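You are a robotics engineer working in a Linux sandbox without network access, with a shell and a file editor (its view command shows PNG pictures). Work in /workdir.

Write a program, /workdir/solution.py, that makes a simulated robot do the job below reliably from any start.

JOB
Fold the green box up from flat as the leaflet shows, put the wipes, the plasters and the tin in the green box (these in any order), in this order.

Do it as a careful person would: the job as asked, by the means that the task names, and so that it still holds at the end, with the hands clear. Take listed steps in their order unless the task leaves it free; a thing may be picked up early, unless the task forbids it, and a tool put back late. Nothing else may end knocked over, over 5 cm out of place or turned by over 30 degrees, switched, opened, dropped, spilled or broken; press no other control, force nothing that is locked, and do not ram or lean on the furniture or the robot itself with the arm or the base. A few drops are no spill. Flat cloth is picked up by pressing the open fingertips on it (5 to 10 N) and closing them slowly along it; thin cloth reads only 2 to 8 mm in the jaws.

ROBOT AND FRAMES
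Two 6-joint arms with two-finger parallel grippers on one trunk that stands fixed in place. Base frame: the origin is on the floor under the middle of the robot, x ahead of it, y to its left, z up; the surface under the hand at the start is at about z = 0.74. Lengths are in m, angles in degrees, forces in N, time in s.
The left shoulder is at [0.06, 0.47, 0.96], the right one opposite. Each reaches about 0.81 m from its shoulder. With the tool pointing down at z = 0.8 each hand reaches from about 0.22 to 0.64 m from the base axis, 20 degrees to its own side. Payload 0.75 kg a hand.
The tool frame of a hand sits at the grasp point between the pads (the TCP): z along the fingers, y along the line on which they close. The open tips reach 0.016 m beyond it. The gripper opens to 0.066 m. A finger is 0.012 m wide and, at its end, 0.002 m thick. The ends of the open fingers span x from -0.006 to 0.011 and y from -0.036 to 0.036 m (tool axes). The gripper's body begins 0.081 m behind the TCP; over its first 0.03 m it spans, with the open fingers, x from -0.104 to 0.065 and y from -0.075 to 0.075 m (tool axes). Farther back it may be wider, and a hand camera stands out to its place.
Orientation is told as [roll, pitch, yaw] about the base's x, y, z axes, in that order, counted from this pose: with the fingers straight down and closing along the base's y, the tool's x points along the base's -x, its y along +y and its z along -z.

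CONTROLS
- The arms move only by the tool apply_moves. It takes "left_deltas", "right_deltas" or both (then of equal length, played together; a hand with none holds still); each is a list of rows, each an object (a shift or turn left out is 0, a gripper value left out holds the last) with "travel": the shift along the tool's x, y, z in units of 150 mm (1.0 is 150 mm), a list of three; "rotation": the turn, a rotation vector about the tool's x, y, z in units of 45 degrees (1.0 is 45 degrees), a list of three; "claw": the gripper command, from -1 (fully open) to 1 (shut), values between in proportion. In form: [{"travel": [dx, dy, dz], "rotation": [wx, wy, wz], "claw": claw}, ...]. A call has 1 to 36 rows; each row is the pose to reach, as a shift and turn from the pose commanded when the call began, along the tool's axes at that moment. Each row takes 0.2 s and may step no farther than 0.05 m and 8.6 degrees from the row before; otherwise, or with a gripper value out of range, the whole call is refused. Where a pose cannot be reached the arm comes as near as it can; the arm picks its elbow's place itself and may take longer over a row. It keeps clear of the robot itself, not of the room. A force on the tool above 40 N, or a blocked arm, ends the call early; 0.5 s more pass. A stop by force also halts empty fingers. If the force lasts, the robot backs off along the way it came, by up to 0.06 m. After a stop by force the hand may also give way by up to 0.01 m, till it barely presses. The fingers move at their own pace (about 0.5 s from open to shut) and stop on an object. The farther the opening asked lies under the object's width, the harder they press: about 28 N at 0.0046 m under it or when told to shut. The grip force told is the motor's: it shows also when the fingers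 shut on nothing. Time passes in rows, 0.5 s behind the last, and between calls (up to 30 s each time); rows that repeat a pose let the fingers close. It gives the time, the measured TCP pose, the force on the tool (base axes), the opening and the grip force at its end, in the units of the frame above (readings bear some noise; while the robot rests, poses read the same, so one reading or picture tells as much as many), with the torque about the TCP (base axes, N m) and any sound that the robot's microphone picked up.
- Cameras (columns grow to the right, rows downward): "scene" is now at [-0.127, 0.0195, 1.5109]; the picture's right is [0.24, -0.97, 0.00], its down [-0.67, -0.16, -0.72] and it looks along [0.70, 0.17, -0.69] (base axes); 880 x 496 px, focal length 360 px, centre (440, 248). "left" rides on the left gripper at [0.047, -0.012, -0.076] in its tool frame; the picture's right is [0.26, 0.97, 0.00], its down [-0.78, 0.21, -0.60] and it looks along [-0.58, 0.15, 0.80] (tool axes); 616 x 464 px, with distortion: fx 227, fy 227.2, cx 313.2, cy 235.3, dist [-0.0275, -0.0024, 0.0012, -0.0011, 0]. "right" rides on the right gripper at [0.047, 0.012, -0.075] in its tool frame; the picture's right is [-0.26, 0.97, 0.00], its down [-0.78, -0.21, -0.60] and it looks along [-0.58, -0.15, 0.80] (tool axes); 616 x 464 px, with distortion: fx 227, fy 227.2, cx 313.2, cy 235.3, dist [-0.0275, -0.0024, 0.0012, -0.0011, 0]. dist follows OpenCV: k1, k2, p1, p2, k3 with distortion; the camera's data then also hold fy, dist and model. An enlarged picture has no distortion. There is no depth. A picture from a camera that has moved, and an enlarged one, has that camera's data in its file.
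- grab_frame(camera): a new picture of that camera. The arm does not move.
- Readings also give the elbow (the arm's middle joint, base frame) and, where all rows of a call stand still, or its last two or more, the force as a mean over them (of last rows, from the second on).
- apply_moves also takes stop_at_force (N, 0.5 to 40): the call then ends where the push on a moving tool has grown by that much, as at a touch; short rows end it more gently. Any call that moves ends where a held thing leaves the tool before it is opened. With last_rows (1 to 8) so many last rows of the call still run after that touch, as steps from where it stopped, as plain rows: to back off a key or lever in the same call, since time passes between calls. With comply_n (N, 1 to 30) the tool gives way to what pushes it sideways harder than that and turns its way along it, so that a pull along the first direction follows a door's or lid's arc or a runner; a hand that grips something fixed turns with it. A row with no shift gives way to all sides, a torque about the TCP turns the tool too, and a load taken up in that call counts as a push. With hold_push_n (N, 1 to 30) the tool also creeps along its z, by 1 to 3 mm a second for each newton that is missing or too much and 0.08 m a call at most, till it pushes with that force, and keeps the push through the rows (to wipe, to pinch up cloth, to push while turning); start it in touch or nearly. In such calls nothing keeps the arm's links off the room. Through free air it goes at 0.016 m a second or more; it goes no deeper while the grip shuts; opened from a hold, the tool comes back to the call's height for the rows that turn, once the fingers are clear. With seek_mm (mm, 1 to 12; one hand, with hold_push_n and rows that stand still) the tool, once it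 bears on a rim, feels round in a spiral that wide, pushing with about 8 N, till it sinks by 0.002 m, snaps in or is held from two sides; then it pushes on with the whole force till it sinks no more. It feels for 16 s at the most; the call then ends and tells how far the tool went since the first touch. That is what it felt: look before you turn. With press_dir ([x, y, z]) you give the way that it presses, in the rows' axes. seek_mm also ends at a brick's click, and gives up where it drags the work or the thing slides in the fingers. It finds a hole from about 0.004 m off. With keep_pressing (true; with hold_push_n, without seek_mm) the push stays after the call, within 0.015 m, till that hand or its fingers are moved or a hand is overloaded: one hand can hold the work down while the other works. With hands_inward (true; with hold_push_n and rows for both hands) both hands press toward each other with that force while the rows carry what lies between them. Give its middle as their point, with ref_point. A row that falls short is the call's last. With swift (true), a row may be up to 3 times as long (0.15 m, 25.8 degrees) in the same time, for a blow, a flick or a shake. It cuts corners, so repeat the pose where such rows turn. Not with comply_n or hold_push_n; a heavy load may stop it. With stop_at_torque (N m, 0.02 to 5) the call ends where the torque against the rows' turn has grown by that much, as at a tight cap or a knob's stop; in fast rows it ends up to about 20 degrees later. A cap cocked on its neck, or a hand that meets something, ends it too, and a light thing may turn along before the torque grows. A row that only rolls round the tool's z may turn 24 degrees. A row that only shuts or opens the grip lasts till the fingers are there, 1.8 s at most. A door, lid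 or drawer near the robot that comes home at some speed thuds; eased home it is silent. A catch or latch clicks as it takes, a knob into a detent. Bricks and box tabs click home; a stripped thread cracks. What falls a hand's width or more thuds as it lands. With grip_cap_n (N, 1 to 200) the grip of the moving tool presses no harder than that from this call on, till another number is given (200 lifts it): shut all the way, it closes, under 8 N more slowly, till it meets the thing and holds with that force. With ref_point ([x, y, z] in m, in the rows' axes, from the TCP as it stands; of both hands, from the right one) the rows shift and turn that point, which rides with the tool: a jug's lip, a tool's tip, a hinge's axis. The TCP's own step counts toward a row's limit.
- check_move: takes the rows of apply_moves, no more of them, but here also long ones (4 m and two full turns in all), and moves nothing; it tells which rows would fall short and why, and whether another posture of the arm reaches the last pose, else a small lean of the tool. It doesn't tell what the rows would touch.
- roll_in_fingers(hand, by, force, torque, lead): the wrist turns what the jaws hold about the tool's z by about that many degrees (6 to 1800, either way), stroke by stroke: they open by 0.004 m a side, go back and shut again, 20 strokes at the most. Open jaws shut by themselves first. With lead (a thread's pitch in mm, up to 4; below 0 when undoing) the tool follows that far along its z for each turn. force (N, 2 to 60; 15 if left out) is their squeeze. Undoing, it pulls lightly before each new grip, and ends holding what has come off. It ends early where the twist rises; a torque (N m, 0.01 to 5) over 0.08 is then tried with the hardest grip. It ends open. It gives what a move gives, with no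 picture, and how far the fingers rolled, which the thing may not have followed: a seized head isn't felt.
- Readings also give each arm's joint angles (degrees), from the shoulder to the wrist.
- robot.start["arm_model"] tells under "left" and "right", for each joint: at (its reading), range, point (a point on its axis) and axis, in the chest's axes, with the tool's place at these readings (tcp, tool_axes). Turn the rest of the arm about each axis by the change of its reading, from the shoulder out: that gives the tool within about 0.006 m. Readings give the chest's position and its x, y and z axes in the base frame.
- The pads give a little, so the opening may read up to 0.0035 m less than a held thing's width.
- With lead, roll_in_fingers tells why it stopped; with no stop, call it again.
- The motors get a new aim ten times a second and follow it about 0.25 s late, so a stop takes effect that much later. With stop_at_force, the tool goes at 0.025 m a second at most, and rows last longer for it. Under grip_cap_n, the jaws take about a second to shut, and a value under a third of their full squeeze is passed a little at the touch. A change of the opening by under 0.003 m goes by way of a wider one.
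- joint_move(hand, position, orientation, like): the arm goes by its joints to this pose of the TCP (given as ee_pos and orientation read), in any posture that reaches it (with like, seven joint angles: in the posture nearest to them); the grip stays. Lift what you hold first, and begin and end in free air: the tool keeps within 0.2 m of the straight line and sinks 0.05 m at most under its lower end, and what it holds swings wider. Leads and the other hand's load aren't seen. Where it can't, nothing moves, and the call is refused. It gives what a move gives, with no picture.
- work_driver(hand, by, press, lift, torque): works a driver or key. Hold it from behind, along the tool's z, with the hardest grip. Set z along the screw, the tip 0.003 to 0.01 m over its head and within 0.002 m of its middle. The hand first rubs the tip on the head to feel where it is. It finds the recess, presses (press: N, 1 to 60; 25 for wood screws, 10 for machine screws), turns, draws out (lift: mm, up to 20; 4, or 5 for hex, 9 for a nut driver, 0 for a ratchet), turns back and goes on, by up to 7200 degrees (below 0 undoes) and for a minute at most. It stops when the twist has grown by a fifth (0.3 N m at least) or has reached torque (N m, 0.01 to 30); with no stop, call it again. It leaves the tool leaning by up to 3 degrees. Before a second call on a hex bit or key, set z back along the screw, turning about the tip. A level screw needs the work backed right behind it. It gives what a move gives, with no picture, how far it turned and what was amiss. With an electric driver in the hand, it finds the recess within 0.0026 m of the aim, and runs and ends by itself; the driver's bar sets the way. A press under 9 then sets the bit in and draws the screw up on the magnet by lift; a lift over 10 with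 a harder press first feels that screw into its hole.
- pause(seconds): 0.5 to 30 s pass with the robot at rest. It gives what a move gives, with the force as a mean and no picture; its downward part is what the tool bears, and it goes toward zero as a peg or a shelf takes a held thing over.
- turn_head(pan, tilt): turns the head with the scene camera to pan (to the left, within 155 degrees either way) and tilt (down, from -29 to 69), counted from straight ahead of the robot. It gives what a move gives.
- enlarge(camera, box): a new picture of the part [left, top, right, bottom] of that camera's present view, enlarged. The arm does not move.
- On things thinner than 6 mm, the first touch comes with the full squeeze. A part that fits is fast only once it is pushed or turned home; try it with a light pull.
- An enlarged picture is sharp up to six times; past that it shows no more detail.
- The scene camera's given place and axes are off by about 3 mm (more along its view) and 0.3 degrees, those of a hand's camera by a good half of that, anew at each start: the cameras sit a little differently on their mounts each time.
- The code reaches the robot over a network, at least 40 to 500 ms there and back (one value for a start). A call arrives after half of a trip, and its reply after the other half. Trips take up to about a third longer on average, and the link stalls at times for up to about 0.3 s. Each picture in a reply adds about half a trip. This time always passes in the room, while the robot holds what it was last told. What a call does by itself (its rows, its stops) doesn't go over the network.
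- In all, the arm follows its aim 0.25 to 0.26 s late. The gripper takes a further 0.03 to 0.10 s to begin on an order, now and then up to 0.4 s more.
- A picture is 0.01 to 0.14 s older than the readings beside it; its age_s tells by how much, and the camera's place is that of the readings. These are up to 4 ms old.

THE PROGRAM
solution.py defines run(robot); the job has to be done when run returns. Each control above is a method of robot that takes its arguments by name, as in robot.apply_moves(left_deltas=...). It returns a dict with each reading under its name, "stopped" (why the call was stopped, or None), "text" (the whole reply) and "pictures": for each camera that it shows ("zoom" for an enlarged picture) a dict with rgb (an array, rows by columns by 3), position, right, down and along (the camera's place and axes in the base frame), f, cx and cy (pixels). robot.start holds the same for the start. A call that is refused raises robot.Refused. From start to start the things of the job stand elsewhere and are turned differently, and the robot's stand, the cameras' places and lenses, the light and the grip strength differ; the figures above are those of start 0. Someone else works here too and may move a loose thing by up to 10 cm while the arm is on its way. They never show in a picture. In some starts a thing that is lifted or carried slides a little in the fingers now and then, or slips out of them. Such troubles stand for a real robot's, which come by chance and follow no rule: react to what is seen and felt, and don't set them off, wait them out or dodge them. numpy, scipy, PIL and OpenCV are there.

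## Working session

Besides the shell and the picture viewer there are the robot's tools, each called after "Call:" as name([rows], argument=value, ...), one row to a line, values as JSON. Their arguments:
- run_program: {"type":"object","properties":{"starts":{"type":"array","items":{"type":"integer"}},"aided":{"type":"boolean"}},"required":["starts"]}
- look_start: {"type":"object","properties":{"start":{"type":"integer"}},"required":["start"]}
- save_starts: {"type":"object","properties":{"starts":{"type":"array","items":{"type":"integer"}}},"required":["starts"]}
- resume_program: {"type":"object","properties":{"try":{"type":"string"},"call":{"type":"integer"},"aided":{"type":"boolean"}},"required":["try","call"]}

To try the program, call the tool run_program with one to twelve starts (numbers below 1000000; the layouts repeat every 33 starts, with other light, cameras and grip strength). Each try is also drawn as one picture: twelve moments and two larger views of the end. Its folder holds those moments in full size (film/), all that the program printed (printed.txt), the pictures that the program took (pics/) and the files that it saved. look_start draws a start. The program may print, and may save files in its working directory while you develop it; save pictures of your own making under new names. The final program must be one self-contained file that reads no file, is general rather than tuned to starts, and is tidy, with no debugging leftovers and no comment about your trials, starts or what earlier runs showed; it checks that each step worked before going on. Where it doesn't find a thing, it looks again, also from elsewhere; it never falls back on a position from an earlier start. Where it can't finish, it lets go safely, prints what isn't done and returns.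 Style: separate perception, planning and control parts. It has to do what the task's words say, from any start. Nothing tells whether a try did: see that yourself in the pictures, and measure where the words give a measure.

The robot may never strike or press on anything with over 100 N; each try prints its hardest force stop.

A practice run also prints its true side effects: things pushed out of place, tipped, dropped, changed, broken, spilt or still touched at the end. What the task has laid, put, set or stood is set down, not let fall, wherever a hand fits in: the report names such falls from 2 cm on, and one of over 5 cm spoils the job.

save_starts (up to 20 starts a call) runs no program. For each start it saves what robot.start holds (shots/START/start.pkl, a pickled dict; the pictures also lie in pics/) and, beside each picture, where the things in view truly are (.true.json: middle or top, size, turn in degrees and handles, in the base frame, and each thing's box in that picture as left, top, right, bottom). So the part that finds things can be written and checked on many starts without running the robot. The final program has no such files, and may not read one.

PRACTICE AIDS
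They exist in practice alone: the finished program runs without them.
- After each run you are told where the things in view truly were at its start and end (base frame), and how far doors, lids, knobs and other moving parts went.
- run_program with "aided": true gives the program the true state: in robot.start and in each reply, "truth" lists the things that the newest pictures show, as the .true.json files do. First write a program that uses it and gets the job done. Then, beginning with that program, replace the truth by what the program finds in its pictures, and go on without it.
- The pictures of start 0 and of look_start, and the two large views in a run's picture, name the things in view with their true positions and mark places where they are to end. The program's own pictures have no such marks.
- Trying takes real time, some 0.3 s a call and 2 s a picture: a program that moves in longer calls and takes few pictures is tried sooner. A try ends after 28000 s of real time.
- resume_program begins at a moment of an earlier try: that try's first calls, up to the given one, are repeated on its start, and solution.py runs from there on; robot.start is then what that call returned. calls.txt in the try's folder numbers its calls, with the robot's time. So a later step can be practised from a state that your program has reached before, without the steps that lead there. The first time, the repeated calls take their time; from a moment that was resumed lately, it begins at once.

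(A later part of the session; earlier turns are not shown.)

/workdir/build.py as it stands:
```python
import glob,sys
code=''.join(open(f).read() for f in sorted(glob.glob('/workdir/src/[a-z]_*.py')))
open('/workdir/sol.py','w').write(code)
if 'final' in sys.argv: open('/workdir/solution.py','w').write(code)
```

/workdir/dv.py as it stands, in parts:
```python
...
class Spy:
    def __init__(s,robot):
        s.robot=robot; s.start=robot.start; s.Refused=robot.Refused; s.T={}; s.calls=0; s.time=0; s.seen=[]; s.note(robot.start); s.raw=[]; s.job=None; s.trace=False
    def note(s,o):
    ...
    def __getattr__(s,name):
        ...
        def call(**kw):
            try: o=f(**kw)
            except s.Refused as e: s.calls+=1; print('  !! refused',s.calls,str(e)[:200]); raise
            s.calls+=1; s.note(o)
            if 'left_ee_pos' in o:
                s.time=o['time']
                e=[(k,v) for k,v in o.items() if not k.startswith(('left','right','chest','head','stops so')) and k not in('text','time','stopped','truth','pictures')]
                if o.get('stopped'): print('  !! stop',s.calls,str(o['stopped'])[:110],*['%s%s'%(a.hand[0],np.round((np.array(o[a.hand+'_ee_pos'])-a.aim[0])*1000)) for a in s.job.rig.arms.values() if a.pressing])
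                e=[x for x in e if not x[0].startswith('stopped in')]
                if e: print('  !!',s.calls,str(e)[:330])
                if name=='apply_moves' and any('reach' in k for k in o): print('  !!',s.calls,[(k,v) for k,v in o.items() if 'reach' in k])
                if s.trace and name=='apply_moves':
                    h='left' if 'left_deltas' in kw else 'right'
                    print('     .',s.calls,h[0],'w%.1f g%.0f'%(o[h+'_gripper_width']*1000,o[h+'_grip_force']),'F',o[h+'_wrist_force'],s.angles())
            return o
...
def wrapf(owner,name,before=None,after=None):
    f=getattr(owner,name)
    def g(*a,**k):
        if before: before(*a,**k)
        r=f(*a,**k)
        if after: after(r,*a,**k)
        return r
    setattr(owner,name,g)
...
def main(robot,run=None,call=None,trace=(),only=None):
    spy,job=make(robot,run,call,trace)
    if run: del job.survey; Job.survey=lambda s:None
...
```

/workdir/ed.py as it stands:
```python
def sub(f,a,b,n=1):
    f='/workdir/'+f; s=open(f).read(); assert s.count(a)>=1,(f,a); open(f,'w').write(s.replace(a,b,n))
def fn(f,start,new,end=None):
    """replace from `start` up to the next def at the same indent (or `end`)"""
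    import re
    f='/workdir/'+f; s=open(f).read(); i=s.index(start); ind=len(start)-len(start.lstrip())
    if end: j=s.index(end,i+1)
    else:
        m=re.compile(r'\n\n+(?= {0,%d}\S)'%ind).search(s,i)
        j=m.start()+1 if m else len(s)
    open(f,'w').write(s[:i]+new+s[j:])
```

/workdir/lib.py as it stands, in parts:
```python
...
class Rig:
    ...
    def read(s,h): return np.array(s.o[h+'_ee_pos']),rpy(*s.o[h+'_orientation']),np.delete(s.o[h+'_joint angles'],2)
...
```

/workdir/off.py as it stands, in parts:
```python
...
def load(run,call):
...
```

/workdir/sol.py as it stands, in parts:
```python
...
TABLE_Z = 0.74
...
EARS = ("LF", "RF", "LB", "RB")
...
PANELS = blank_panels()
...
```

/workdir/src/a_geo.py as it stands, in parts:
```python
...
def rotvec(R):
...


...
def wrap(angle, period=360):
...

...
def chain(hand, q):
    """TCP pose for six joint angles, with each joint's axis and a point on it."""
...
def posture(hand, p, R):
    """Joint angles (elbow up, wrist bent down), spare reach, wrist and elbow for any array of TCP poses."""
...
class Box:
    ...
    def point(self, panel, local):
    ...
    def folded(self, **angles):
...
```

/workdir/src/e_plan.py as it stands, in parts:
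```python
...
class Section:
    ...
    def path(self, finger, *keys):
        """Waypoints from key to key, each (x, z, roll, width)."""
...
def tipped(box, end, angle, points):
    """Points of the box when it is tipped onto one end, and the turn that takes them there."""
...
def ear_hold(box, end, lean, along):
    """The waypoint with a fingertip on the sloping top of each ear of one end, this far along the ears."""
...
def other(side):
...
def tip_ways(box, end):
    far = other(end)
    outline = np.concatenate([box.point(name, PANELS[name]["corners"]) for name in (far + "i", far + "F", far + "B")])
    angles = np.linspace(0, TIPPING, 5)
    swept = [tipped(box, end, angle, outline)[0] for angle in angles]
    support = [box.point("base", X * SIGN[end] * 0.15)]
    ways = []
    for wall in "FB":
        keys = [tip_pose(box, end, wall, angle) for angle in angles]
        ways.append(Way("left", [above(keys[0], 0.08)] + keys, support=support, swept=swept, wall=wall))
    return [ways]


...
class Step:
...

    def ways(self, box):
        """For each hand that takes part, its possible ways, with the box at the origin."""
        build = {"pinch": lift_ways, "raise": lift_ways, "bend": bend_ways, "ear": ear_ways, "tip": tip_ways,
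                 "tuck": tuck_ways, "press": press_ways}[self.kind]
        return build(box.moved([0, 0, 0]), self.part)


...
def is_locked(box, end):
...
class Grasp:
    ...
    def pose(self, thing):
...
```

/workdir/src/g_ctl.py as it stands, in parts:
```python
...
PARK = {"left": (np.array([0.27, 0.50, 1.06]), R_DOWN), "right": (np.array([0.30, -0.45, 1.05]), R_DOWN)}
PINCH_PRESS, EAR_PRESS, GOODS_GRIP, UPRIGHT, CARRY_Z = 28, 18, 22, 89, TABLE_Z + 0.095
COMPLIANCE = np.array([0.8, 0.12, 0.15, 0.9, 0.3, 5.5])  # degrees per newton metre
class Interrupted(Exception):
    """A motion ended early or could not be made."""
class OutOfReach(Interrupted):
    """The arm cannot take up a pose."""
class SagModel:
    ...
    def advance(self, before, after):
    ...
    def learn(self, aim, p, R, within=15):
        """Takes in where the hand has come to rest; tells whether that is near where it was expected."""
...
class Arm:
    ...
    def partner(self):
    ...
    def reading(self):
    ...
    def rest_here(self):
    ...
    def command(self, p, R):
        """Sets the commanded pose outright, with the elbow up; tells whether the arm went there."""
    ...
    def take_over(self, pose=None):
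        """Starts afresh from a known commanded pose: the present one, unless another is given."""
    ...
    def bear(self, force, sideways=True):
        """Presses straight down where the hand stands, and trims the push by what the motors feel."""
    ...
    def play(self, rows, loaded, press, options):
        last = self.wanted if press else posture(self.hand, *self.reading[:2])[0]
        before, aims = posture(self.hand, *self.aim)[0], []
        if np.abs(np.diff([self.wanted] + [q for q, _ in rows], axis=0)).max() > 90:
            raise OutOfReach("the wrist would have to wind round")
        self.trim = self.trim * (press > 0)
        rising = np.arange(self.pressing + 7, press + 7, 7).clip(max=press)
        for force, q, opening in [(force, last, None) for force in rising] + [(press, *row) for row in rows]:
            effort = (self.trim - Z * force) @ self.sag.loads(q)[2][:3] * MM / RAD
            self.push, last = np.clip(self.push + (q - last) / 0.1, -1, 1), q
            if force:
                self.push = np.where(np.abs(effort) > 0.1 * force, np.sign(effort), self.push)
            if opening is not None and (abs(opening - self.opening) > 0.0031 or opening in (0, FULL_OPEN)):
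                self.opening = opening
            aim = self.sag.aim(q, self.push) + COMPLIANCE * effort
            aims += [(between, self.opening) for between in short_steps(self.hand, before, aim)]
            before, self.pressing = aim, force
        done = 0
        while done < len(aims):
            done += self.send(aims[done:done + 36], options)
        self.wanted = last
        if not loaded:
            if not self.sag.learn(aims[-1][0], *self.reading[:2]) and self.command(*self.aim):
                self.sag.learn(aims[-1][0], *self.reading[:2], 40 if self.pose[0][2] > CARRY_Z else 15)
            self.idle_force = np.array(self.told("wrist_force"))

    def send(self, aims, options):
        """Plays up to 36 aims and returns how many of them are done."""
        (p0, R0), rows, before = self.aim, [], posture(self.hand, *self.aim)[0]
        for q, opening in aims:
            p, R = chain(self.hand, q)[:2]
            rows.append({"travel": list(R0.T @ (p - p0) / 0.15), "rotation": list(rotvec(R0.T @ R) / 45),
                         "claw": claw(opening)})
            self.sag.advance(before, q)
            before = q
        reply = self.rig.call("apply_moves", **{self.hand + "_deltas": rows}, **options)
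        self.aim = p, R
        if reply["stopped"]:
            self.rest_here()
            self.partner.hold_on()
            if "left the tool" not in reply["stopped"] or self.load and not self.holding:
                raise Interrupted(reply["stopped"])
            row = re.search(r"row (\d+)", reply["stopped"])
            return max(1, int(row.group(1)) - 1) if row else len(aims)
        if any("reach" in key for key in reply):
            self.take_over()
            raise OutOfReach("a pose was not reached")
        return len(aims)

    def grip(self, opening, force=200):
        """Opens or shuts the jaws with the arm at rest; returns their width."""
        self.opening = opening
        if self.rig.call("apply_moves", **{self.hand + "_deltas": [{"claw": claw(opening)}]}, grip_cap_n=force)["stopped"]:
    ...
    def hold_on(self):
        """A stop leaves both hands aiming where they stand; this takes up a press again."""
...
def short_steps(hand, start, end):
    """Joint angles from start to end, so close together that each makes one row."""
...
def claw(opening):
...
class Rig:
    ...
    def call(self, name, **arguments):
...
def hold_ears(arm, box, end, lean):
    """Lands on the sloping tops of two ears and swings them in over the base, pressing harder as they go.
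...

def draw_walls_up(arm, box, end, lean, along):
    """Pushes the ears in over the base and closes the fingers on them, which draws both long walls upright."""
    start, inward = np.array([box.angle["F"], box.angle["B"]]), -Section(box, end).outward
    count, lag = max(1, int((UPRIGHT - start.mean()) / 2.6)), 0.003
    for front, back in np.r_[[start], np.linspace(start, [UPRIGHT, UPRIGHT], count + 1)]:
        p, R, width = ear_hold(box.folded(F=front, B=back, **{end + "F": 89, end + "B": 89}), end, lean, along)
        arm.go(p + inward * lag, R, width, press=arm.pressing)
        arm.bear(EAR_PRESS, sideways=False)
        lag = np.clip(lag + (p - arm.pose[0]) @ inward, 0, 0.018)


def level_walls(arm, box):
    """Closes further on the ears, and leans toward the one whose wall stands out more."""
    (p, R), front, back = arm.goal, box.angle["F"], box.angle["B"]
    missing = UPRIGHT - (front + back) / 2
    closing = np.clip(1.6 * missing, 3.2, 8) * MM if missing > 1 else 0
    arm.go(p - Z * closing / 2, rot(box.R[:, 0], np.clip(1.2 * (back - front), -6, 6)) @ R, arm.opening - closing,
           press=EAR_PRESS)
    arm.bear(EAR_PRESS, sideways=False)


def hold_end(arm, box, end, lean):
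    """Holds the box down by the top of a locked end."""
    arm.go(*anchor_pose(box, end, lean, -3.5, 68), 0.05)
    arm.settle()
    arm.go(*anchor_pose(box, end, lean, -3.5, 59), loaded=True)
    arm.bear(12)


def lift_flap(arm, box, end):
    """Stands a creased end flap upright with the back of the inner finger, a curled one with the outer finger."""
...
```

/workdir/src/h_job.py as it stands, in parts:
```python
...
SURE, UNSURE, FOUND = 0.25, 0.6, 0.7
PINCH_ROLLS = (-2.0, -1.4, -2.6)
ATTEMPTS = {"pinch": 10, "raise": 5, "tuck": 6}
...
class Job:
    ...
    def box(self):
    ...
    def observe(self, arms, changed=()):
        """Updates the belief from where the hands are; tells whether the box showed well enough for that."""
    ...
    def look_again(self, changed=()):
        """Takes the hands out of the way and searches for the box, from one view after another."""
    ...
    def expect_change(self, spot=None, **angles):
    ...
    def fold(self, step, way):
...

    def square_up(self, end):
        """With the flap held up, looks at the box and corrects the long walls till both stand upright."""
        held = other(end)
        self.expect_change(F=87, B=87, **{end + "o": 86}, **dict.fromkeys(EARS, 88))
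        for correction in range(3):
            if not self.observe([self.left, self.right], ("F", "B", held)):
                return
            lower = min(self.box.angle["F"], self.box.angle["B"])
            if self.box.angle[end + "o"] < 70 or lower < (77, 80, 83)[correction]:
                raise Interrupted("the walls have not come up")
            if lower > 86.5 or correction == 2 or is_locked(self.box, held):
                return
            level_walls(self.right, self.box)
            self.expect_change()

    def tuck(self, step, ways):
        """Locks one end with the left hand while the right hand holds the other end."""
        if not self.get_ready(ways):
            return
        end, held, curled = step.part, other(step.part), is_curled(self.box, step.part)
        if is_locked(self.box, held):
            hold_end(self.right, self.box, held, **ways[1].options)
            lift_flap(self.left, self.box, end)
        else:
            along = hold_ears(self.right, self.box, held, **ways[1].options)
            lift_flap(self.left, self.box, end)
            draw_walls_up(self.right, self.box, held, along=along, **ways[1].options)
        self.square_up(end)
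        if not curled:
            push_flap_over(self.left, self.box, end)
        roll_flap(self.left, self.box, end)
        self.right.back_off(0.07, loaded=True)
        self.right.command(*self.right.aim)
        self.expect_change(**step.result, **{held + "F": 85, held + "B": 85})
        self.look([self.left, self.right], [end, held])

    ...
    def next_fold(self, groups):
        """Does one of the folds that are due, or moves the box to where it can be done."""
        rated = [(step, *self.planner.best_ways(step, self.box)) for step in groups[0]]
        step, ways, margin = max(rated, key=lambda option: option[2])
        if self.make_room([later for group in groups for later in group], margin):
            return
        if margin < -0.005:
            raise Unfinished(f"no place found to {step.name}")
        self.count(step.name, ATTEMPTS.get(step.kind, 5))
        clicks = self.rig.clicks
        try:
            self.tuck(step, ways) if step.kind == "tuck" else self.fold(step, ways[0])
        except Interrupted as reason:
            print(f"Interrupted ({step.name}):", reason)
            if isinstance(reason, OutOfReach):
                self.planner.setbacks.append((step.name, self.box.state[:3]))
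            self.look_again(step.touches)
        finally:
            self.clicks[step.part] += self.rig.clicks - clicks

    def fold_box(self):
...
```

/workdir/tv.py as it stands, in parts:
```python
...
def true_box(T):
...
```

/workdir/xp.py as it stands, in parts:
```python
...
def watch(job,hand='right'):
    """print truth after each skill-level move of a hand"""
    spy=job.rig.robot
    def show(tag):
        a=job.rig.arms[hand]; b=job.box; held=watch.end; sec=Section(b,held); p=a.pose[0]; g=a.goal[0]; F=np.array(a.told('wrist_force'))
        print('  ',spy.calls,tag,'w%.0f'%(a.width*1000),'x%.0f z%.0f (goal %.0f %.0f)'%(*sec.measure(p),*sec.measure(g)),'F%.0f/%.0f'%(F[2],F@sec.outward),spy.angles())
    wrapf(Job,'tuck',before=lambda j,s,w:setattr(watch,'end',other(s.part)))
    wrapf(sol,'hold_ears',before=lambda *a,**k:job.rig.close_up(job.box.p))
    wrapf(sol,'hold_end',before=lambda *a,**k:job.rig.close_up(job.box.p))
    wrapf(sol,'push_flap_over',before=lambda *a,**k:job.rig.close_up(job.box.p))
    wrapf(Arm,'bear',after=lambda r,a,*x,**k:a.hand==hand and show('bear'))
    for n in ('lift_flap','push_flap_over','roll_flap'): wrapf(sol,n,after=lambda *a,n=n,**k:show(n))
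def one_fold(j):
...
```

```bash
cd /workdir && cat > e1.py <<'EOF'
from ed import *
G='src/g_ctl.py'; J='src/h_job.py'; P='src/e_plan.py'
sub(G,'''        done = 0
        while done < len(aims):
            done += self.send(aims[done:done + 36], options)
        self.wanted = last
        if not loaded:
            if not self.sag.learn(aims[-1][0], *self.reading[:2]) and self.command(*self.aim):
                self.sag.learn(aims[-1][0], *self.reading[:2], 40 if self.pose[0][2] > CARRY_Z else 15)
''','''        for _ in range(len(aims) // 36 + 10):
            aims = aims and self.send(aims[:36], options) + aims[36:]
        if aims:
            self.rest_here()
            raise Interrupted("the motion is stopped again and again")
        self.wanted = last
        if not loaded:
            if not self.sag.learn(aim, *self.reading[:2]) and self.command(*self.aim):
                self.sag.learn(aim, *self.reading[:2], 40 if self.pose[0][2] > CARRY_Z else 15)
''')
fn(G,'    def send(','''    def send(self, aims, options):
        """Plays up to 36 aims; returns those that are left where card has slid out of the jaws on the way."""
        (p0, R0), rows, before = self.aim, [], posture(self.hand, *self.aim)[0]
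        for q, opening in aims:
            p, R = chain(self.hand, q)[:2]
            rows.append({"travel": list(R0.T @ (p - p0) / 0.15), "rotation": list(rotvec(R0.T @ R) / 45),
                         "claw": claw(opening)})
            self.sag.advance(before, q)
            before = q
        reply = self.rig.call("apply_moves", **{self.hand + "_deltas": rows}, **options)
        self.aim = p, R
        if reply["stopped"]:
            row = re.search(r"row (\\d+).*left the tool", reply["stopped"])
            if not row or self.load and not self.holding:
                for arm in (self, self.partner):
                    arm.rest_here()
                raise Interrupted(reply["stopped"])
            self.partner.hold_on()
            self.aim = self.reading[:2]
            (q, opening), *later = aims[min(int(row.group(1)), len(aims)) - 1:]
            return [(between, opening) for between in short_steps(self.hand, posture(self.hand, *self.aim)[0], q)] + later
        if any("reach" in key for key in reply):
            self.take_over()
            raise OutOfReach("a pose was not reached")
        return []
''')
sub(P,'''    swept = [tipped(box, end, angle, outline)[0] for angle in angles]
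''','''    rising = [box.folded(**{end + "o": angle}).point(end + "i", PANELS[end + "i"]["corners"]) for angle in (14, 22, 30)]
    swept = [np.concatenate([tipped(box, end, angle, outline)[0], *rising]) for angle in angles]
''')
sub(J,'''        clicks = self.rig.clicks
        try:
            self.tuck(step, ways) if step.kind == "tuck" else self.fold(step, ways[0])
        except Interrupted as reason:
            print(f"Interrupted ({step.name}):", reason)
            if isinstance(reason, OutOfReach):
                self.planner.setbacks.append((step.name, self.box.state[:3]))
            self.look_again(step.touches)
        finally:
            self.clicks[step.part] += self.rig.clicks - clicks
''','''        clicks, before = self.rig.clicks, self.box
        try:
            self.tuck(step, ways) if step.kind == "tuck" else self.fold(step, ways[0])
        except Interrupted as reason:
            print(f"Interrupted ({step.name}):", reason)
            self.attempts[f"{step.name} in vain"] += isinstance(reason, OutOfReach)
            self.look_again(step.touches)
        finally:
            self.clicks[step.part] += self.rig.clicks - clicks
        self.attempts[f"{step.name} in vain"] += not step.has_advanced(before, self.box)
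        if self.attempts[f"{step.name} in vain"] >= 2:
            self.planner.setbacks.append((step.name, self.box.state[:3]))
            del self.attempts[f"{step.name} in vain"]
''')
sub(P,'''    def ways(self, box):
        """For each hand that takes part''','''    def has_advanced(self, before, after):
        if self.kind in ("tuck", "press"):
            return is_locked(after, self.part)
        return all(after.angle[name] > before.angle[name] + 3 for name in self.result)

    def ways(self, box):
        """For each hand that takes part''')
EOF
python3 e1.py && python3 build.py && cat > solution.py <<'EOF'
import sys; sys.path.insert(0,'/workdir')
import dv,xp,sol
def go(j): xp.watch(j); xp.one_fold(j)
def run(robot): dv.main(robot,'078_start25',302,only=go,trace=('tuck',))
EOF
grep -n "^   see" runs/078_start25/printed.txt | sed -n 42,75p | cut -c1-130
```

```text
64:   see 307 sr s337 d0.06 err 4.4 -1.2 -0.4 Li+3 Ri+3
65:   see 310 sr s328 d0.06 RF err 4.6 -1.2 -0.4 Li+3 Ri+3
66:   see 313 sr s315 d0.11 err 4.6 -1.3 -0.4 Li+3 Ri+3
67:   see 316 sr s383 d0.05 err 4.5 -1.2 -0.5 Li+3 Ri+3
69:   see 321 slr s420 d0.06 err 4.2 -1.3 -0.3 Li+3 Ri+3
70:   see 346 slr s297 d0.11 err 3.3 -1.5 -0.4 B+15
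71:   see 368 slr s271 d0.27 F RB err 4.0 -2.2 0.0 F-10 LF+13 LB+9 RB+8
72:   see 368 slr s378 d0.07 err 4.2 -2.1 0.1 F-15
74:   see 373 slr s395 d0.06 err 4.2 -2.2 0.0 
75:   see 394 slr s327 d0.11 err 4.1 -2.8 -0.4 F+12
76:   see 414 slr s361 d0.13 RB err 3.4 -1.9 -0.4 F-16 LF+17 LB+11 RB+8 Lo-3
77:   see 414 slr s406 d0.07 err 3.5 -1.9 -0.4 F-16
79:   see 419 slr s414 d0.05 err 3.5 -1.9 -0.4 F-15
80:   see 439 slr s296 d0.13 err 4.2 -2.7 -0.9 F+15
83:   see 462 slr s361 d0.13 RB err 3.6 -1.4 -0.5 F-14 LF+10 LB+7 RB+7 Lo-3
84:   see 462 slr s387 d0.10 err 4.1 -1.4 -0.5 F-15 LB+3 Lo-3
86:   see 467 slr s405 d0.08 err 4.1 -1.4 -0.5 F-15 LB+3 Lo-3
87:   see 486 slr s293 d0.13 err 3.6 -2.0 -0.8 F+15
89:   see 507 slr s354 d0.14 RB err 3.9 -1.6 -0.0 F-15 LF+5 LB+7 RB+8 Lo-3
90:   see 507 slr s394 d0.09 err 4.0 -1.7 0.0 F-15 LB+3 Lo-3
92:   see 512 slr s407 d0.07 err 3.9 -1.7 0.0 F-15 LB+3 Lo-3
93:   see 534 slr s305 d0.11 err 3.4 -2.6 -0.3 F+12
97:   see 555 slr s-212 d3.39 RF LF B L LB R F RB err 13.4 -33.8 -8.8 RF+9 B+4 RB+5 Lo+7 Li-149 Ro-17 Ri+33
98:   see 555 slr s-189 d2.64 RF LF B L LB F RB err -1.4 -41.5 0.1 F-4 LF-10 B-3 LB-10 Lo-69 Li+28 Ro-34 Ri+74
100:   see 564 sl s-267 d6.69 RF LF B L LB R F err 133.2 -20.6 -0.9 F+11 LF+12 B+7 LB+12 RB+4 Lo-15 Li-4 Ro-6 Ri+106
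101:   see 564 sl s-359 d9.74 RF LF B L LB R F RB err 133.7 -16.0 -1.3 F+9 B+5 RB+4 Li-5 Ro+3
102:   see 564 sl s-199 d3.65 RF LF B L R F RB err 129.8 -40.6 5.0 F+10 LF+12 B+12 LB+12 RB+4 Lo+42 Li+70 Ro+14 Ri+133
103:   see 564 sl s-269 d5.52 RF LF B L LB R F RB err 132.1 -45.3 4.1 B+12 RB+4 Lo-15 Li-113 Ro+19 Ri+132
104:   see 564 sl s-291 d8.14 RF LF B L R F RB err 136.2 -0.3 0.5 F+11 LF+12 B+11 LB+12 RB+4 Lo+43 Li+70
105:   see 564 sl s-368 d9.91 RF LF B L LB R F RB err 136.7 -3.3 -0.2 F+6 B+7 RB+4 Li-5 Ro+3
106:   see 564 sl s-279 d6.47 RF LF B L LB R F RB err 147.8 -15.8 0.9 F+10 LF+12 B+8 LB+12 RB+4 Lo-43 Li-96 Ro-10 Ri+98
107:   see 564 sl s-249 d5.77 RF LF B L LB R F err 148.0 -23.2 0.7 RF+3 RB+4 Lo-46 Li-97 Ri+95
108:   see 564 sl s-283 d7.71 LF B L R F err 129.5 -15.3 -0.7 F+12 LF+12 RF+3 B+8 LB+12 RB+4 Lo+46 Li+70 Ro-8 Ri+126
109:   see 564 sl s-221 d7.43 RF LF B L LB R F RB err 129.7 -17.7 -2.8 F-3 RB+4 Lo-29 Li-114 Ro-6 Ri+126
```

Call:
resume_program(try="078_start25", call=302, aided=true)

```text
start 25: the program ran to its end; ended at 542 s after 72 calls; force stops 1, the hardest at 40 N; side effects: none; picture: runs/079_start25/film.png
truly, at the start (base frame, m): green box middle [0.339, 0.281, 0.741], turned -53.0 degrees; wipes middle [0.507, -0.059, 0.762], turned -50.0 degrees; green box inside top [0.343, 0.283, 0.743], turned -53.0 degrees; plasters middle [0.565, -0.004, 0.759], turned -46.0 degrees; tin middle [0.622, 0.051, 0.761], turned -46.0 degrees; green box right front ear middle [0.341, 0.129, 0.741], turned to 0.0 degrees (shut 90.0, open 0.0); green box right inner wall middle [0.454, 0.127, 0.741], turned to 0.0 degrees (shut 90.0, open 0.0); green box right wall top middle [0.435, 0.152, 0.741], turned to 0.0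 degrees (shut 90.0, open 0.0); small bamboo board middle [0.568, 0.0, 0.743], turned -46.0 degrees; green box right outer wall middle [0.415, 0.178, 0.741], turned to 0.0 degrees (shut 90.0, open 0.0); green box front wall middle [0.267, 0.226, 0.741], turned to 0.0 degrees (shut 90.0, open 0.0); green box back wall middle [0.412, 0.335, 0.741], turned to 0.0 degrees (shut 90.0, open 0.0); green box left back ear middle [0.338, 0.432, 0.741], turned to 0.0 degrees (shut 90.0, open 0.0); green box right back ear middle [0.484, 0.236, 0.741], turned to 0.0 degrees (shut 90.0, open 0.0); green box left outer wall middle [0.263, 0.383, 0.741], turned to 0.0 degrees (shut 90.0, open 0.0); green box left wall top middle [0.244, 0.409, 0.741], turned to 0.0 degrees (shut 90.0, open 0.0)
truly, at the end (base frame, m): green box middle [0.402, 0.163, 0.741], turned -100.0 degrees; wipes middle [0.507, -0.059, 0.762], turned -50.0 degrees; green box inside top [0.406, 0.163, 0.743], turned -100.0 degrees; plasters middle [0.565, -0.004, 0.759], turned -46.0 degrees; tin middle [0.622, 0.051, 0.761], turned -46.0 degrees; green box right inner wall middle [0.372, -0.002, 0.804], turned to 1.1 degrees (shut 90.0, open 0.0); green box right wall top middle [0.376, 0.021, 0.782], turned to 1.1 degrees (shut 90.0, open 0.0); green box left inner wall middle [0.421, 0.271, 0.805], turned to 64.7 degrees (shut 90.0, open 0.0); green box right front ear middle [0.343, 0.071, 0.774], turned to 77.6 degrees (shut 90.0, open 0.0); green box right back ear middle [0.424, 0.056, 0.774], turned to 76.2 degrees (shut 90.0, open 0.0); green box right outer wall middle [0.38, 0.045, 0.761], turned to 41.3 degrees (shut 90.0, open 0.0); green box left wall top middle [0.426, 0.297, 0.789], turned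 to 39.9 degrees (shut 90.0, open 0.0); green box left back ear middle [0.46, 0.255, 0.774], turned to 77.2 degrees (shut 90.0, open 0.0); green box left front ear middle [0.379, 0.27, 0.774], turned to 77.5 degrees (shut 90.0, open 0.0); green box left outer wall middle [0.422, 0.279, 0.764], turned to 50.0 degrees (shut 90.0, open 0.0); green box back wall middle [0.468, 0.151, 0.77], turned to 78.1 degrees (shut 90.0, open 0.0)
truly, parts that move: green box right front ear turns from 90 (shut) to 0 (open) degrees: 0 at the start, -7.3 to 149.1 on the way, 77.6 at the end; green box right inner wall turns from 90 (shut) to 0 (open) degrees: 0 at the start, -0.1 to 1.4 on the way, 1.1 at the end; green box right wall top turns from 90 (shut) to 0 (open) degrees: 0 at the start, -0.1 to 1.3 on the way, 1.1 at the end; green box right outer wall turns from 90 (shut) to 0 (open) degrees: 0 at the start, 0 to 94.4 on the way, 41.3 at the end; green box front wall turns from 90 (shut) to 0 (open) degrees: 0 at the start, 0 to 141.4 on the way, 92.3 at the end; green box back wall turns from 90 (shut) to 0 (open) degrees: 0 at the start, 0 to 139.9 on the way, 78.1 at the end; green box left back ear turns from 90 (shut) to 0 (open) degrees: 0 at the start, -6.9 to 148.7 on the way, 77.2 at the end; green box right back ear turns from 90 (shut) to 0 (open) degrees: 0 at the start, -6.9 to 148 on the way, 76.2 at the end
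F92 B92 LB90 RB90 Lo90 Lt67 Li10 Ro41
   352 push_flap_over w25 x-2 z45 (goal -4 46) F19/-2 (400,164,-99) F92? LF90 RF92 B92 LB90 RB90 Lo90 Lt67 Li10 Ro41
     . 353 l w46.3 g0 F [-3.4, 2.2, 3.1] (400,164,-99) F92? LF90 RF92 B92 LB90 RB90 Lo90 Lt69 Li19 Ro41
     . 354 l w42.3 g0 F [-3.4, 2.0, 4.1] (400,164,-99) F92? LF90 RF93 B92 LB90 RB90 Lo90 Lt70 Li37 Ro41
     . 355 l w37.2 g1 F [-2.0, 0.1, 4.3] (400,164,-99) F92? LF90 RF93 B92 LB90 RB90 Lo90 Lt70 Li54 Ro41
     . 356 l w37.4 g1 F [-1.3, 0.7, 3.0] (400,164,-99) F92? LF90 RF93 B92 LB90 RB90 Lo90 Lt71 Li66 Ro41
     . 357 l w37.0 g1 F [-2.3, 1.0, 2.3] (400,164,-99) F92? LF90 RF93 B92 LB90 RB90 Lo90 Lt70 Li75 Ro41
     . 358 l w32.3 g1 F [1.9, -1.3, 2.8] (400,164,-99) F92? LF90 RF93 B92 LB90 RB90 Lo90 Lt70 Li85 Ro41
     . 359 l w22.2 g1 F [1.7, -2.1, -2.1] (400,164,-99) F92? LF90 RF93 B92 LB90 RB90 Lo90 Lt70 Li96 Ro41
     . 360 l w16.5 g1 F [1.7, -2.9, -2.7] (400,163,-99) F92? LF90 RF94 B92 LB90 RB91 Lo90 Lt70 Li101 Ro41
     . 361 l w15.4 g1 F [1.6, -3.0, -2.8] (400,163,-99) F92? LF90 RF95 B92 LB90 RB92 Lo90 Lt69 Li106 Ro41
     . 362 l w8.7 g11 F [2.0, -1.3, 0.4] (400,164,-99) F92? LF90 RF94 B92 LB90 RB91 Lo90 Lt69 Li111 Ro41
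     . 363 l w8.7 g11 F [-1.6, 0.5, 1.1] (401,163,-99) F92? LF90 RF94 B92 LB90 RB91 Lo90 Lt69 Li111 Ro41
  !! stop 364 stopped in row 1 (left hand): the held thing left the tool; the commanded pose is now the measured one r[ 8. 10. 28.]
     . 364 l w9.4 g3 F [-0.8, 0.0, 0.2] (401,163,-99) F92? LF90 RF94 B92 LB90 RB91 Lo90 Lt68 Li112 Ro41
     . 365 r w25.7 g0 F [1.2, -0.1, 13.8] (401,163,-99) F92? LF90 RF94 B92 LB90 RB91 Lo90 Lt68 Li112 Ro41
     . 366 l w9.3 g3 F [-4.1, 1.6, 0.3] (401,163,-100) F92? LF90 RF94 B92 LB90 RB92 Lo90 Lt68 Li112 Ro41
     . 367 l w16.7 g1 F [-0.9, -0.4, -0.5] (402,163,-100) F92? LF90 RF94 B92 LB90 RB92 Lo90 Lt65 Li107 Ro41
     . 368 l w30.4 g0 F [0.3, -0.9, 0.9] (402,163,-100) F92? LF90 RF94 B92 LB90 RB92 Lo89 Lt62 Li101 Ro41
     . 369 l w30.6 g0 F [0.5, -0.3, -1.5] (402,163,-100) F92 LF88 RF94 B92 LB88 RB91 Lo89? Lt40 Li65 Ro41
   369 roll_flap w24 x-2 z45 (goal -4 46) F12/-1 (402,163,-100) F92 LF88 RF94 B92 LB88 RB91 Lo89? Lt40 Li65 Ro41
     . 370 r w26.3 g0 F [1.9, 4.9, -1.3] (402,163,-100) F92? LF78 RF78 B78 LB77 RB76 Lo50 Lt40 Li65 Ro41
   see 374 slr s297 d0.23 RB F err 3.4 -1.4 -0.4 F-13 LF+14 LB+10 RB+8
   see 374 slr s388 d0.08 err 3.6 -1.4 -0.4 F-16
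END 374 t541 (402,163,-100) F92? LF78 RF78 B78 LB77 RB76 Lo50 Lt40 Li65 Ro41
```

```bash
cd /workdir; grep -v '^$' runs/079_start25/printed.txt | sed -n 14,62p | cut -c1-150
```

```text
   see 322 slr s414 d0.06 err 4.2 -1.2 -0.3 Li+3 Ri+3
     . 324 r w66.3 g0 F [-2.1, -1.5, 0.7] (399,164,-99) F68 LF76? RF77 B72 LB76 RB75 Lo44 Ro44
     . 325 r w66.3 g0 F [-2.7, -2.5, 1.2] (399,164,-99) F68 LF76? RF77 B72 LB76 RB75 Lo44 Ro44
     . 326 r w66.3 g0 F [-3.4, -3.7, 1.9] (399,164,-99) F68 LF76? RF77 B72 LB76 RB75 Lo44 Ro44
     . 327 r w65.9 g0 F [-0.5, 0.6, 4.5] (399,164,-99) F68 LF76? RF77 B73 LB76 RB76 Lo44 Ro44
     . 328 r w65.3 g0 F [-3.2, -4.7, 8.5] (400,164,-99) F69 LF76? RF76 B77 LB76 RB74 Lo44 Ro44
     . 329 r w60.9 g0 F [-4.2, -5.6, 10.6] (400,164,-99) F71 LF76? RF77 B78 LB76 RB75 Lo44 Ro41
     . 330 r w60.7 g0 F [-2.8, -4.6, 13.1] (400,164,-99) F70 LF76? RF83 B78 LB76 RB80 Lo44 Ro41
     . 331 r w60.7 g0 F [-3.2, -4.1, 13.2] (400,164,-99) F70 LF76? RF88 B77 LB76 RB86 Lo44 Ro41
     . 332 r w60.7 g0 F [-2.6, -4.6, 14.6] (400,164,-99) F70 LF76? RF94 B77 LB76 RB91 Lo44 Ro41
   332 bear w61 x-5 z59 (goal -8 59) F15/5 (400,164,-99) F70 LF76? RF94 B77 LB76 RB91 Lo44 Ro41
     . 333 l w65.9 g0 F [0.0, 0.2, 0.7] (400,164,-99) F70 LF76? RF94 B77 LB76 RB91 Lo44 Ro41
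     . 334 l w65.5 g0 F [-2.7, 2.1, 1.3] (400,164,-99) F70 LF91 RF95 B77? LB91 RB92 Lo91 Lt6 Li6 Ro41
   334 lift_flap w61 x-5 z59 (goal -8 59) F13/3 (400,164,-99) F70 LF91 RF95 B77? LB91 RB92 Lo91 Lt6 Li6 Ro41
     . 335 r w60.9 g0 F [-0.6, 0.8, 12.8] (400,164,-99) F70 LF91 RF95 B77? LB91 RB92 Lo91 Lt6 Li6 Ro41
     . 336 r w60.4 g0 F [-0.6, 0.6, 17.6] (400,164,-99) F70 LF91 RF95 B77? LB91 RB92 Lo91 Lt6 Li6 Ro41
   336 bear w60 x-6 z59 (goal -5 59) F18/-0 (400,164,-99) F70 LF91 RF95 B77? LB91 RB92 Lo91 Lt6 Li6 Ro41
     . 337 r w60.8 g0 F [2.4, 3.7, 16.8] (400,164,-99) F70 LF91 RF91 B77? LB91 RB89 Lo91 Lt6 Li6 Ro41
     . 338 r w60.7 g0 F [1.6, 2.8, 17.8] (400,164,-99) F70 LF91 RF90 B77? LB91 RB88 Lo91 Lt6 Li6 Ro41
   338 bear w61 x-2 z59 (goal -2 59) F18/-3 (400,164,-99) F70 LF91 RF90 B77? LB91 RB88 Lo91 Lt6 Li6 Ro41
     . 339 r w53.6 g0 F [-1.4, -0.9, 17.6] (400,164,-99) F74 LF91 RF89 B77? LB91 RB86 Lo91 Lt7 Li6 Ro41
   339 bear w54 x-1 z57 (goal -3 57) F18/1 (400,164,-99) F74 LF91 RF89 B77? LB91 RB86 Lo91 Lt7 Li6 Ro41
     . 340 r w48.5 g0 F [-4.5, -4.7, 19.0] (400,164,-99) F78 LF91 RF88 B77? LB91 RB86 Lo90 Lt7 Li6 Ro41
   340 bear w48 x-0 z55 (goal -5 56) F19/5 (400,164,-99) F78 LF91 RF88 B77? LB91 RB86 Lo90 Lt7 Li6 Ro41
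     . 341 r w42.5 g0 F [-3.3, -4.2, 18.6] (400,164,-99) F82 LF90 RF89 B77? LB90 RB87 Lo90 Lt7 Li6 Ro41
   341 bear w42 x-1 z53 (goal -7 54) F19/5 (400,164,-99) F82 LF90 RF89 B77? LB90 RB87 Lo90 Lt7 Li6 Ro41
     . 342 r w43.3 g0 F [-0.1, 0.6, 17.6] (400,164,-99) F82 LF90 RF95 B77? LB90 RB93 Lo90 Lt7 Li6 Ro41
   342 bear w43 x-5 z53 (goal -9 52) F18/-1 (400,164,-99) F82 LF90 RF95 B77? LB90 RB93 Lo90 Lt7 Li6 Ro41
     . 343 r w32.2 g0 F [2.8, 3.7, 17.2] (400,164,-99) F88 LF90 RF94 B77? LB90 RB91 Lo90 Lt7 Li6 Ro41
     . 344 r w32.0 g0 F [0.3, 1.9, 19.3] (400,164,-99) F89 LF90 RF93 B77? LB90 RB91 Lo90 Lt7 Li6 Ro41
   344 bear w32 x-4 z48 (goal -6 50) F19/-2 (400,164,-99) F89 LF90 RF93 B77? LB90 RB91 Lo90 Lt7 Li6 Ro41
     . 345 r w31.0 g0 F [0.0, 0.8, 19.6] (400,164,-99) F90 LF90 RF93 B77? LB90 RB90 Lo90 Lt7 Li6 Ro41
   345 bear w31 x-3 z48 (goal -4 48) F20/-1 (400,164,-99) F90 LF90 RF93 B77? LB90 RB90 Lo90 Lt7 Li6 Ro41
     . 346 r w25.5 g0 F [1.1, 2.1, 20.4] (400,164,-99) F92 LF90 RF92 B77? LB90 RB90 Lo90 Lt7 Li6 Ro41
   346 bear w26 x-2 z45 (goal -3 46) F20/-2 (400,164,-99) F92 LF90 RF92 B77? LB90 RB90 Lo90 Lt7 Li6 Ro41
   see 349 slr s313 d0.10 err 3.5 -1.7 -0.4 B+16
     . 351 l w65.8 g0 F [-0.1, 1.9, 3.3] (400,164,-99) F92 LF90 RF92 B77? LB90 RB90 Lo90 Lt64 Li10 Ro41
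     . 352 l w45.8 g0 F [-0.9, 2.0, 2.5] (400,164,-99) F92? LF90 RF92 B92 LB90 RB90 Lo90 Lt67 Li10 Ro41
   352 push_flap_over w25 x-2 z45 (goal -4 46) F19/-2 (400,164,-99) F92? LF90 RF92 B92 LB90 RB90 Lo90 Lt67 Li10 Ro41
     . 353 l w46.3 g0 F [-3.4, 2.2, 3.1] (400,164,-99) F92? LF90 RF92 B92 LB90 RB90 Lo90 Lt69 Li19 Ro41
     . 354 l w42.3 g0 F [-3.4, 2.0, 4.1] (400,164,-99) F92? LF90 RF93 B92 LB90 RB90 Lo90 Lt70 Li37 Ro41
     . 355 l w37.2 g1 F [-2.0, 0.1, 4.3] (400,164,-99) F92? LF90 RF93 B92 LB90 RB90 Lo90 Lt70 Li54 Ro41
     . 356 l w37.4 g1 F [-1.3, 0.7, 3.0] (400,164,-99) F92? LF90 RF93 B92 LB90 RB90 Lo90 Lt71 Li66 Ro41
     . 357 l w37.0 g1 F [-2.3, 1.0, 2.3] (400,164,-99) F92? LF90 RF93 B92 LB90 RB90 Lo90 Lt70 Li75 Ro41
     . 358 l w32.3 g1 F [1.9, -1.3, 2.8] (400,164,-99) F92? LF90 RF93 B92 LB90 RB90 Lo90 Lt70 Li85 Ro41
     . 359 l w22.2 g1 F [1.7, -2.1, -2.1] (400,164,-99) F92? LF90 RF93 B92 LB90 RB90 Lo90 Lt70 Li96 Ro41
     . 360 l w16.5 g1 F [1.7, -2.9, -2.7] (400,163,-99) F92? LF90 RF94 B92 LB90 RB91 Lo90 Lt70 Li101 Ro41
     . 361 l w15.4 g1 F [1.6, -3.0, -2.8] (400,163,-99) F92? LF90 RF95 B92 LB90 RB92 Lo90 Lt69 Li106 Ro41
     . 362 l w8.7 g11 F [2.0, -1.3, 0.4] (400,164,-99) F92? LF90 RF94 B92 LB90 RB91 Lo90 Lt69 Li111 Ro41
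```

```bash
cd /workdir && cat > t5.py <<'EOF'
from lk import *
for r in sys.argv[1:]:
  for f in sorted(glob.glob('runs/%s*/looks/*.pkl'%r),key=lambda f:(f.split('/')[1],int(os.path.basename(f)[:-4]))):
    d=pickle.load(open(f,'rb'))
    if len(d['pics'])==3 and 'F' in d['changed'] and len(d['changed'])==3:
        t=true_box(d['T']); b=d['post'].box; F,B=('F','B') if abs(wrap(b.yaw-t.yaw))<90 else ('B','F')
        sd=np.sqrt(np.diag(d['post'].C))[3:]
        print(f[5:],'est %.1f %.1f'%(b.angle[F],b.angle[B]),'true %.1f %.1f'%(t.angle['F'],t.angle['B']),'sd %.2f %.2f'%(sd[HINGES.index(F)],sd[HINGES.index(B)]),'z',np.round(d['post'].x[[23,35,53]]*1000,1))
EOF
python3 t5.py 077 078 079; python3 lk.py show 079:349
```

```text
077_start20/looks/364.pkl est 91.7 91.6 true 91.3 76.0 sd 0.33 0.30 z [-0.7 -1.6  0.6]
078_start0/looks/398.pkl est 90.2 91.2 true 72.3 91.2 sd 0.46 0.27 z [-1.7  3.6  6.8]
078_start25/looks/346.pkl est 92.2 91.9 true 92.3 76.4 sd 0.31 0.31 z [-1.3  1.3  4.5]
078_start25/looks/394.pkl est 88.2 88.7 true 76.5 88.0 sd 0.28 0.32 z [-1.2  1.1  4.3]
078_start25/looks/439.pkl est 91.4 91.9 true 76.3 91.6 sd 0.29 0.31 z [-1.2  1.1  4.1]
078_start25/looks/486.pkl est 91.2 90.9 true 76.3 90.3 sd 0.28 0.32 z [-1.6  1.1  4. ]
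078_start25/looks/534.pkl est 88.3 88.7 true 76.1 88.0 sd 0.29 0.33 z [-1.6  0.9  3.9]
078_start9/looks/354.pkl est 91.1 92.3 true 70.4 92.1 sd 0.30 0.33 z [-0.5  1.9 -1.9]
079_start25/looks/349.pkl est 92.1 92.5 true 92.3 77.0 sd 0.30 0.31 z [-1.3  1.4  4.5]
079:349 s313 d0.10 set() err 3.5 -1.7 -0.4 B+16
```

View /workdir/v/a.png

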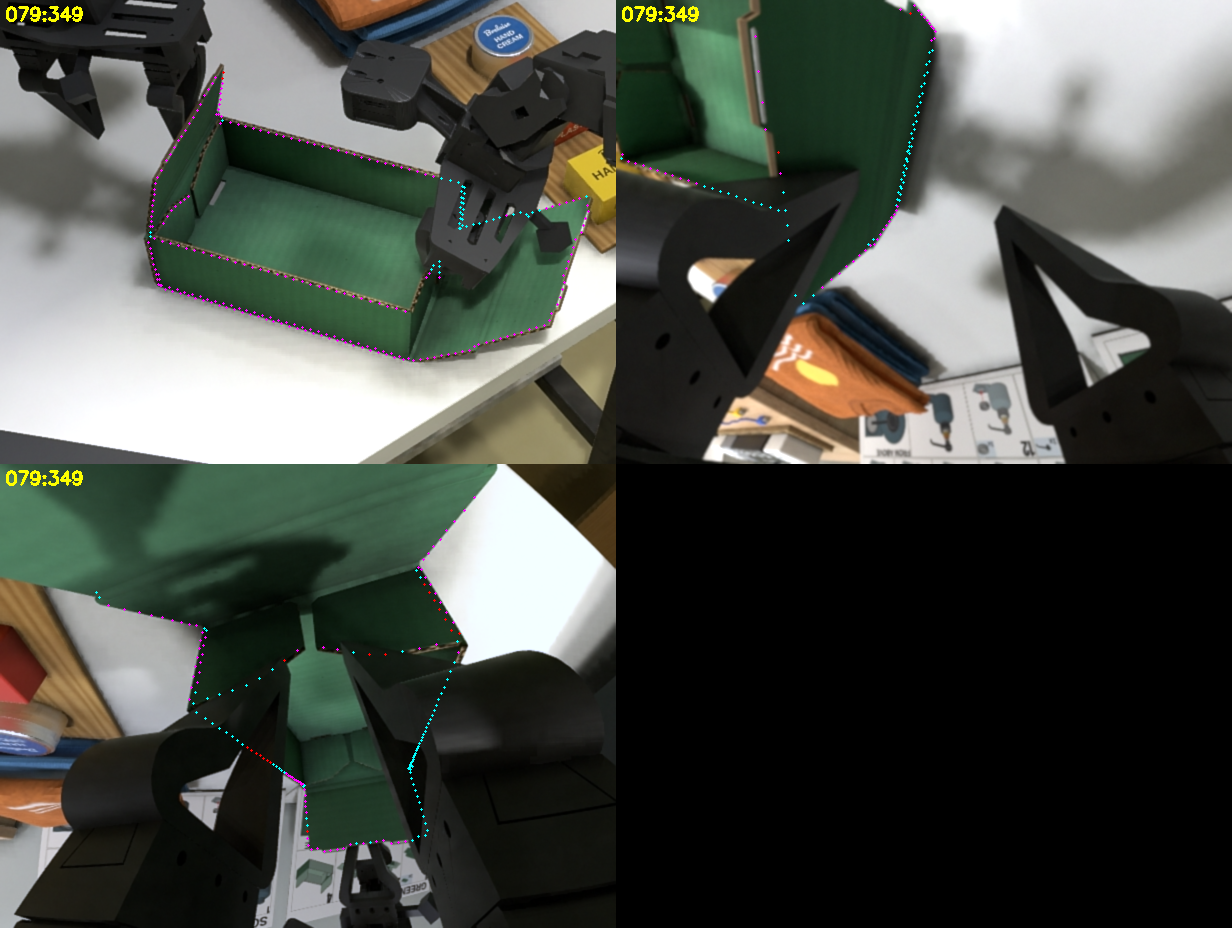

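```bash
cd /workdir && cat > e1.py <<'EOF'
from ed import *
G='src/g_ctl.py'; J='src/h_job.py'; P='src/e_plan.py'
s=open(G).read(); a=s.index('def level_walls('); b=s.index('def hold_end('); open(G,'w').write(s[:a]+s[b:])
fn(G,'def draw_walls_up(','''def draw_walls_up(arm, box, end, lean, along, target):
    """Closes or opens the fingers that stand on the ears, which turns both long walls to the target angle."""
    def hold(front, back):
        return ear_hold(box.folded(F=front, B=back, **{end + "F": 90, end + "B": 90}), end, lean, along)

    start = np.array([box.angle["F"], box.angle["B"]])
    (p, R), opening, (p0, R0, width0) = arm.goal, arm.opening, hold(*start)
    count = max(1, int(abs(hold(target, target)[2] - width0) / 0.004))
    arm.bear(EAR_PRESS, sideways=False)
    for angles in np.linspace(start, [target, target], count + 1)[1:]:
        p1, R1, width1 = hold(*angles)
        arm.go(p + p1 - p0, R1 @ R0.T @ R, opening + width1 - width0, press=EAR_PRESS)
        arm.bear(EAR_PRESS, sideways=False)
''')
sub(G,'PINCH_PRESS, EAR_PRESS, GOODS_GRIP, UPRIGHT, CARRY_Z = 28, 18, 22, 89, TABLE_Z + 0.095','PINCH_PRESS, EAR_PRESS, GOODS_GRIP, CARRY_Z = 28, 18, 22, TABLE_Z + 0.095')
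sub(J,'PINCH_ROLLS =','UPRIGHT, LEANING_OUT, LEANING_IN = 89, 87, 90.6\nPINCH_ROLLS =')
fn(J,'    def square_up(','''    def walls_held(self, end, **angles):
        """With this end's flap held up, looks at the box; returns the long walls' angles, or None if they do not show."""
        self.expect_change(**angles, **{end + "o": 88}, **dict.fromkeys(EARS, 90))
        if not self.observe([self.left, self.right], ("F", "B", other(end))):
            return None
        walls = [self.box.angle[wall] for wall in "FB"]
        if self.box.angle[end + "o"] < 70 or min(walls) < 77:
            raise Interrupted("the walls have not come up")
        return walls

    def square_up(self, end, lean, along):
        """Draws both long walls upright by the far ears: leaning either way, they keep the flap from going home."""
        for target in (UPRIGHT - 3, UPRIGHT, UPRIGHT, UPRIGHT):
            draw_walls_up(self.right, self.box, other(end), lean, along, target)
            walls = self.walls_held(end, F=target + 1, B=target + 1)
            if not walls or LEANING_OUT < min(walls) and max(walls) < LEANING_IN:
                return
''')
sub(J,'''            lift_flap(self.left, self.box, end)
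        else:
            along = hold_ears(self.right, self.box, held, **ways[1].options)
            lift_flap(self.left, self.box, end)
            draw_walls_up(self.right, self.box, held, along=along, **ways[1].options)
        self.square_up(end)
''','''            lift_flap(self.left, self.box, end)
            self.walls_held(end)
        else:
            along = hold_ears(self.right, self.box, held, **ways[1].options)
            lift_flap(self.left, self.box, end)
            self.square_up(end, along=along, **ways[1].options)
''')
sub('xp.py',"""    wrapf(Arm,'bear',after=lambda r,a,*x,**k:a.hand==hand and show('bear'))
""","""    wrapf(Job,'walls_held',after=lambda r,*x,**k:show('walls %s'%(r and np.round(r,1))))
""")
sub('dv.py',"""print('     .',s.calls,h[0],'w%.1f g%.0f'%(o[h+'_gripper_width']*1000,o[h+'_grip_force']),'F',o[h+'_wrist_force'],s.angles())""",
"""ang=s.angles().split(' '); new=[x for x in ang if x not in getattr(s,'_ang',[])]; s._ang=ang
                    print(' .',s.calls,h[0],'w%.1f g%.0f'%(o[h+'_gripper_width']*1000,o[h+'_grip_force']),'F%.0f,%.0f,%.0f'%tuple(o[h+'_wrist_force']),*new)""")
sub('dv.py',"s.raw=[];","s._ang=[]; s.raw=[];")
EOF
python3 e1.py && python3 build.py && cat > solution.py <<'EOF'
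import sys; sys.path.insert(0,'/workdir')
import dv,xp,sol
def go(j): xp.watch(j); xp.one_fold(j)
def run(robot): dv.main(robot,'078_start25',368,only=go,trace=('tuck',))
EOF
```

```text
(no output)
```

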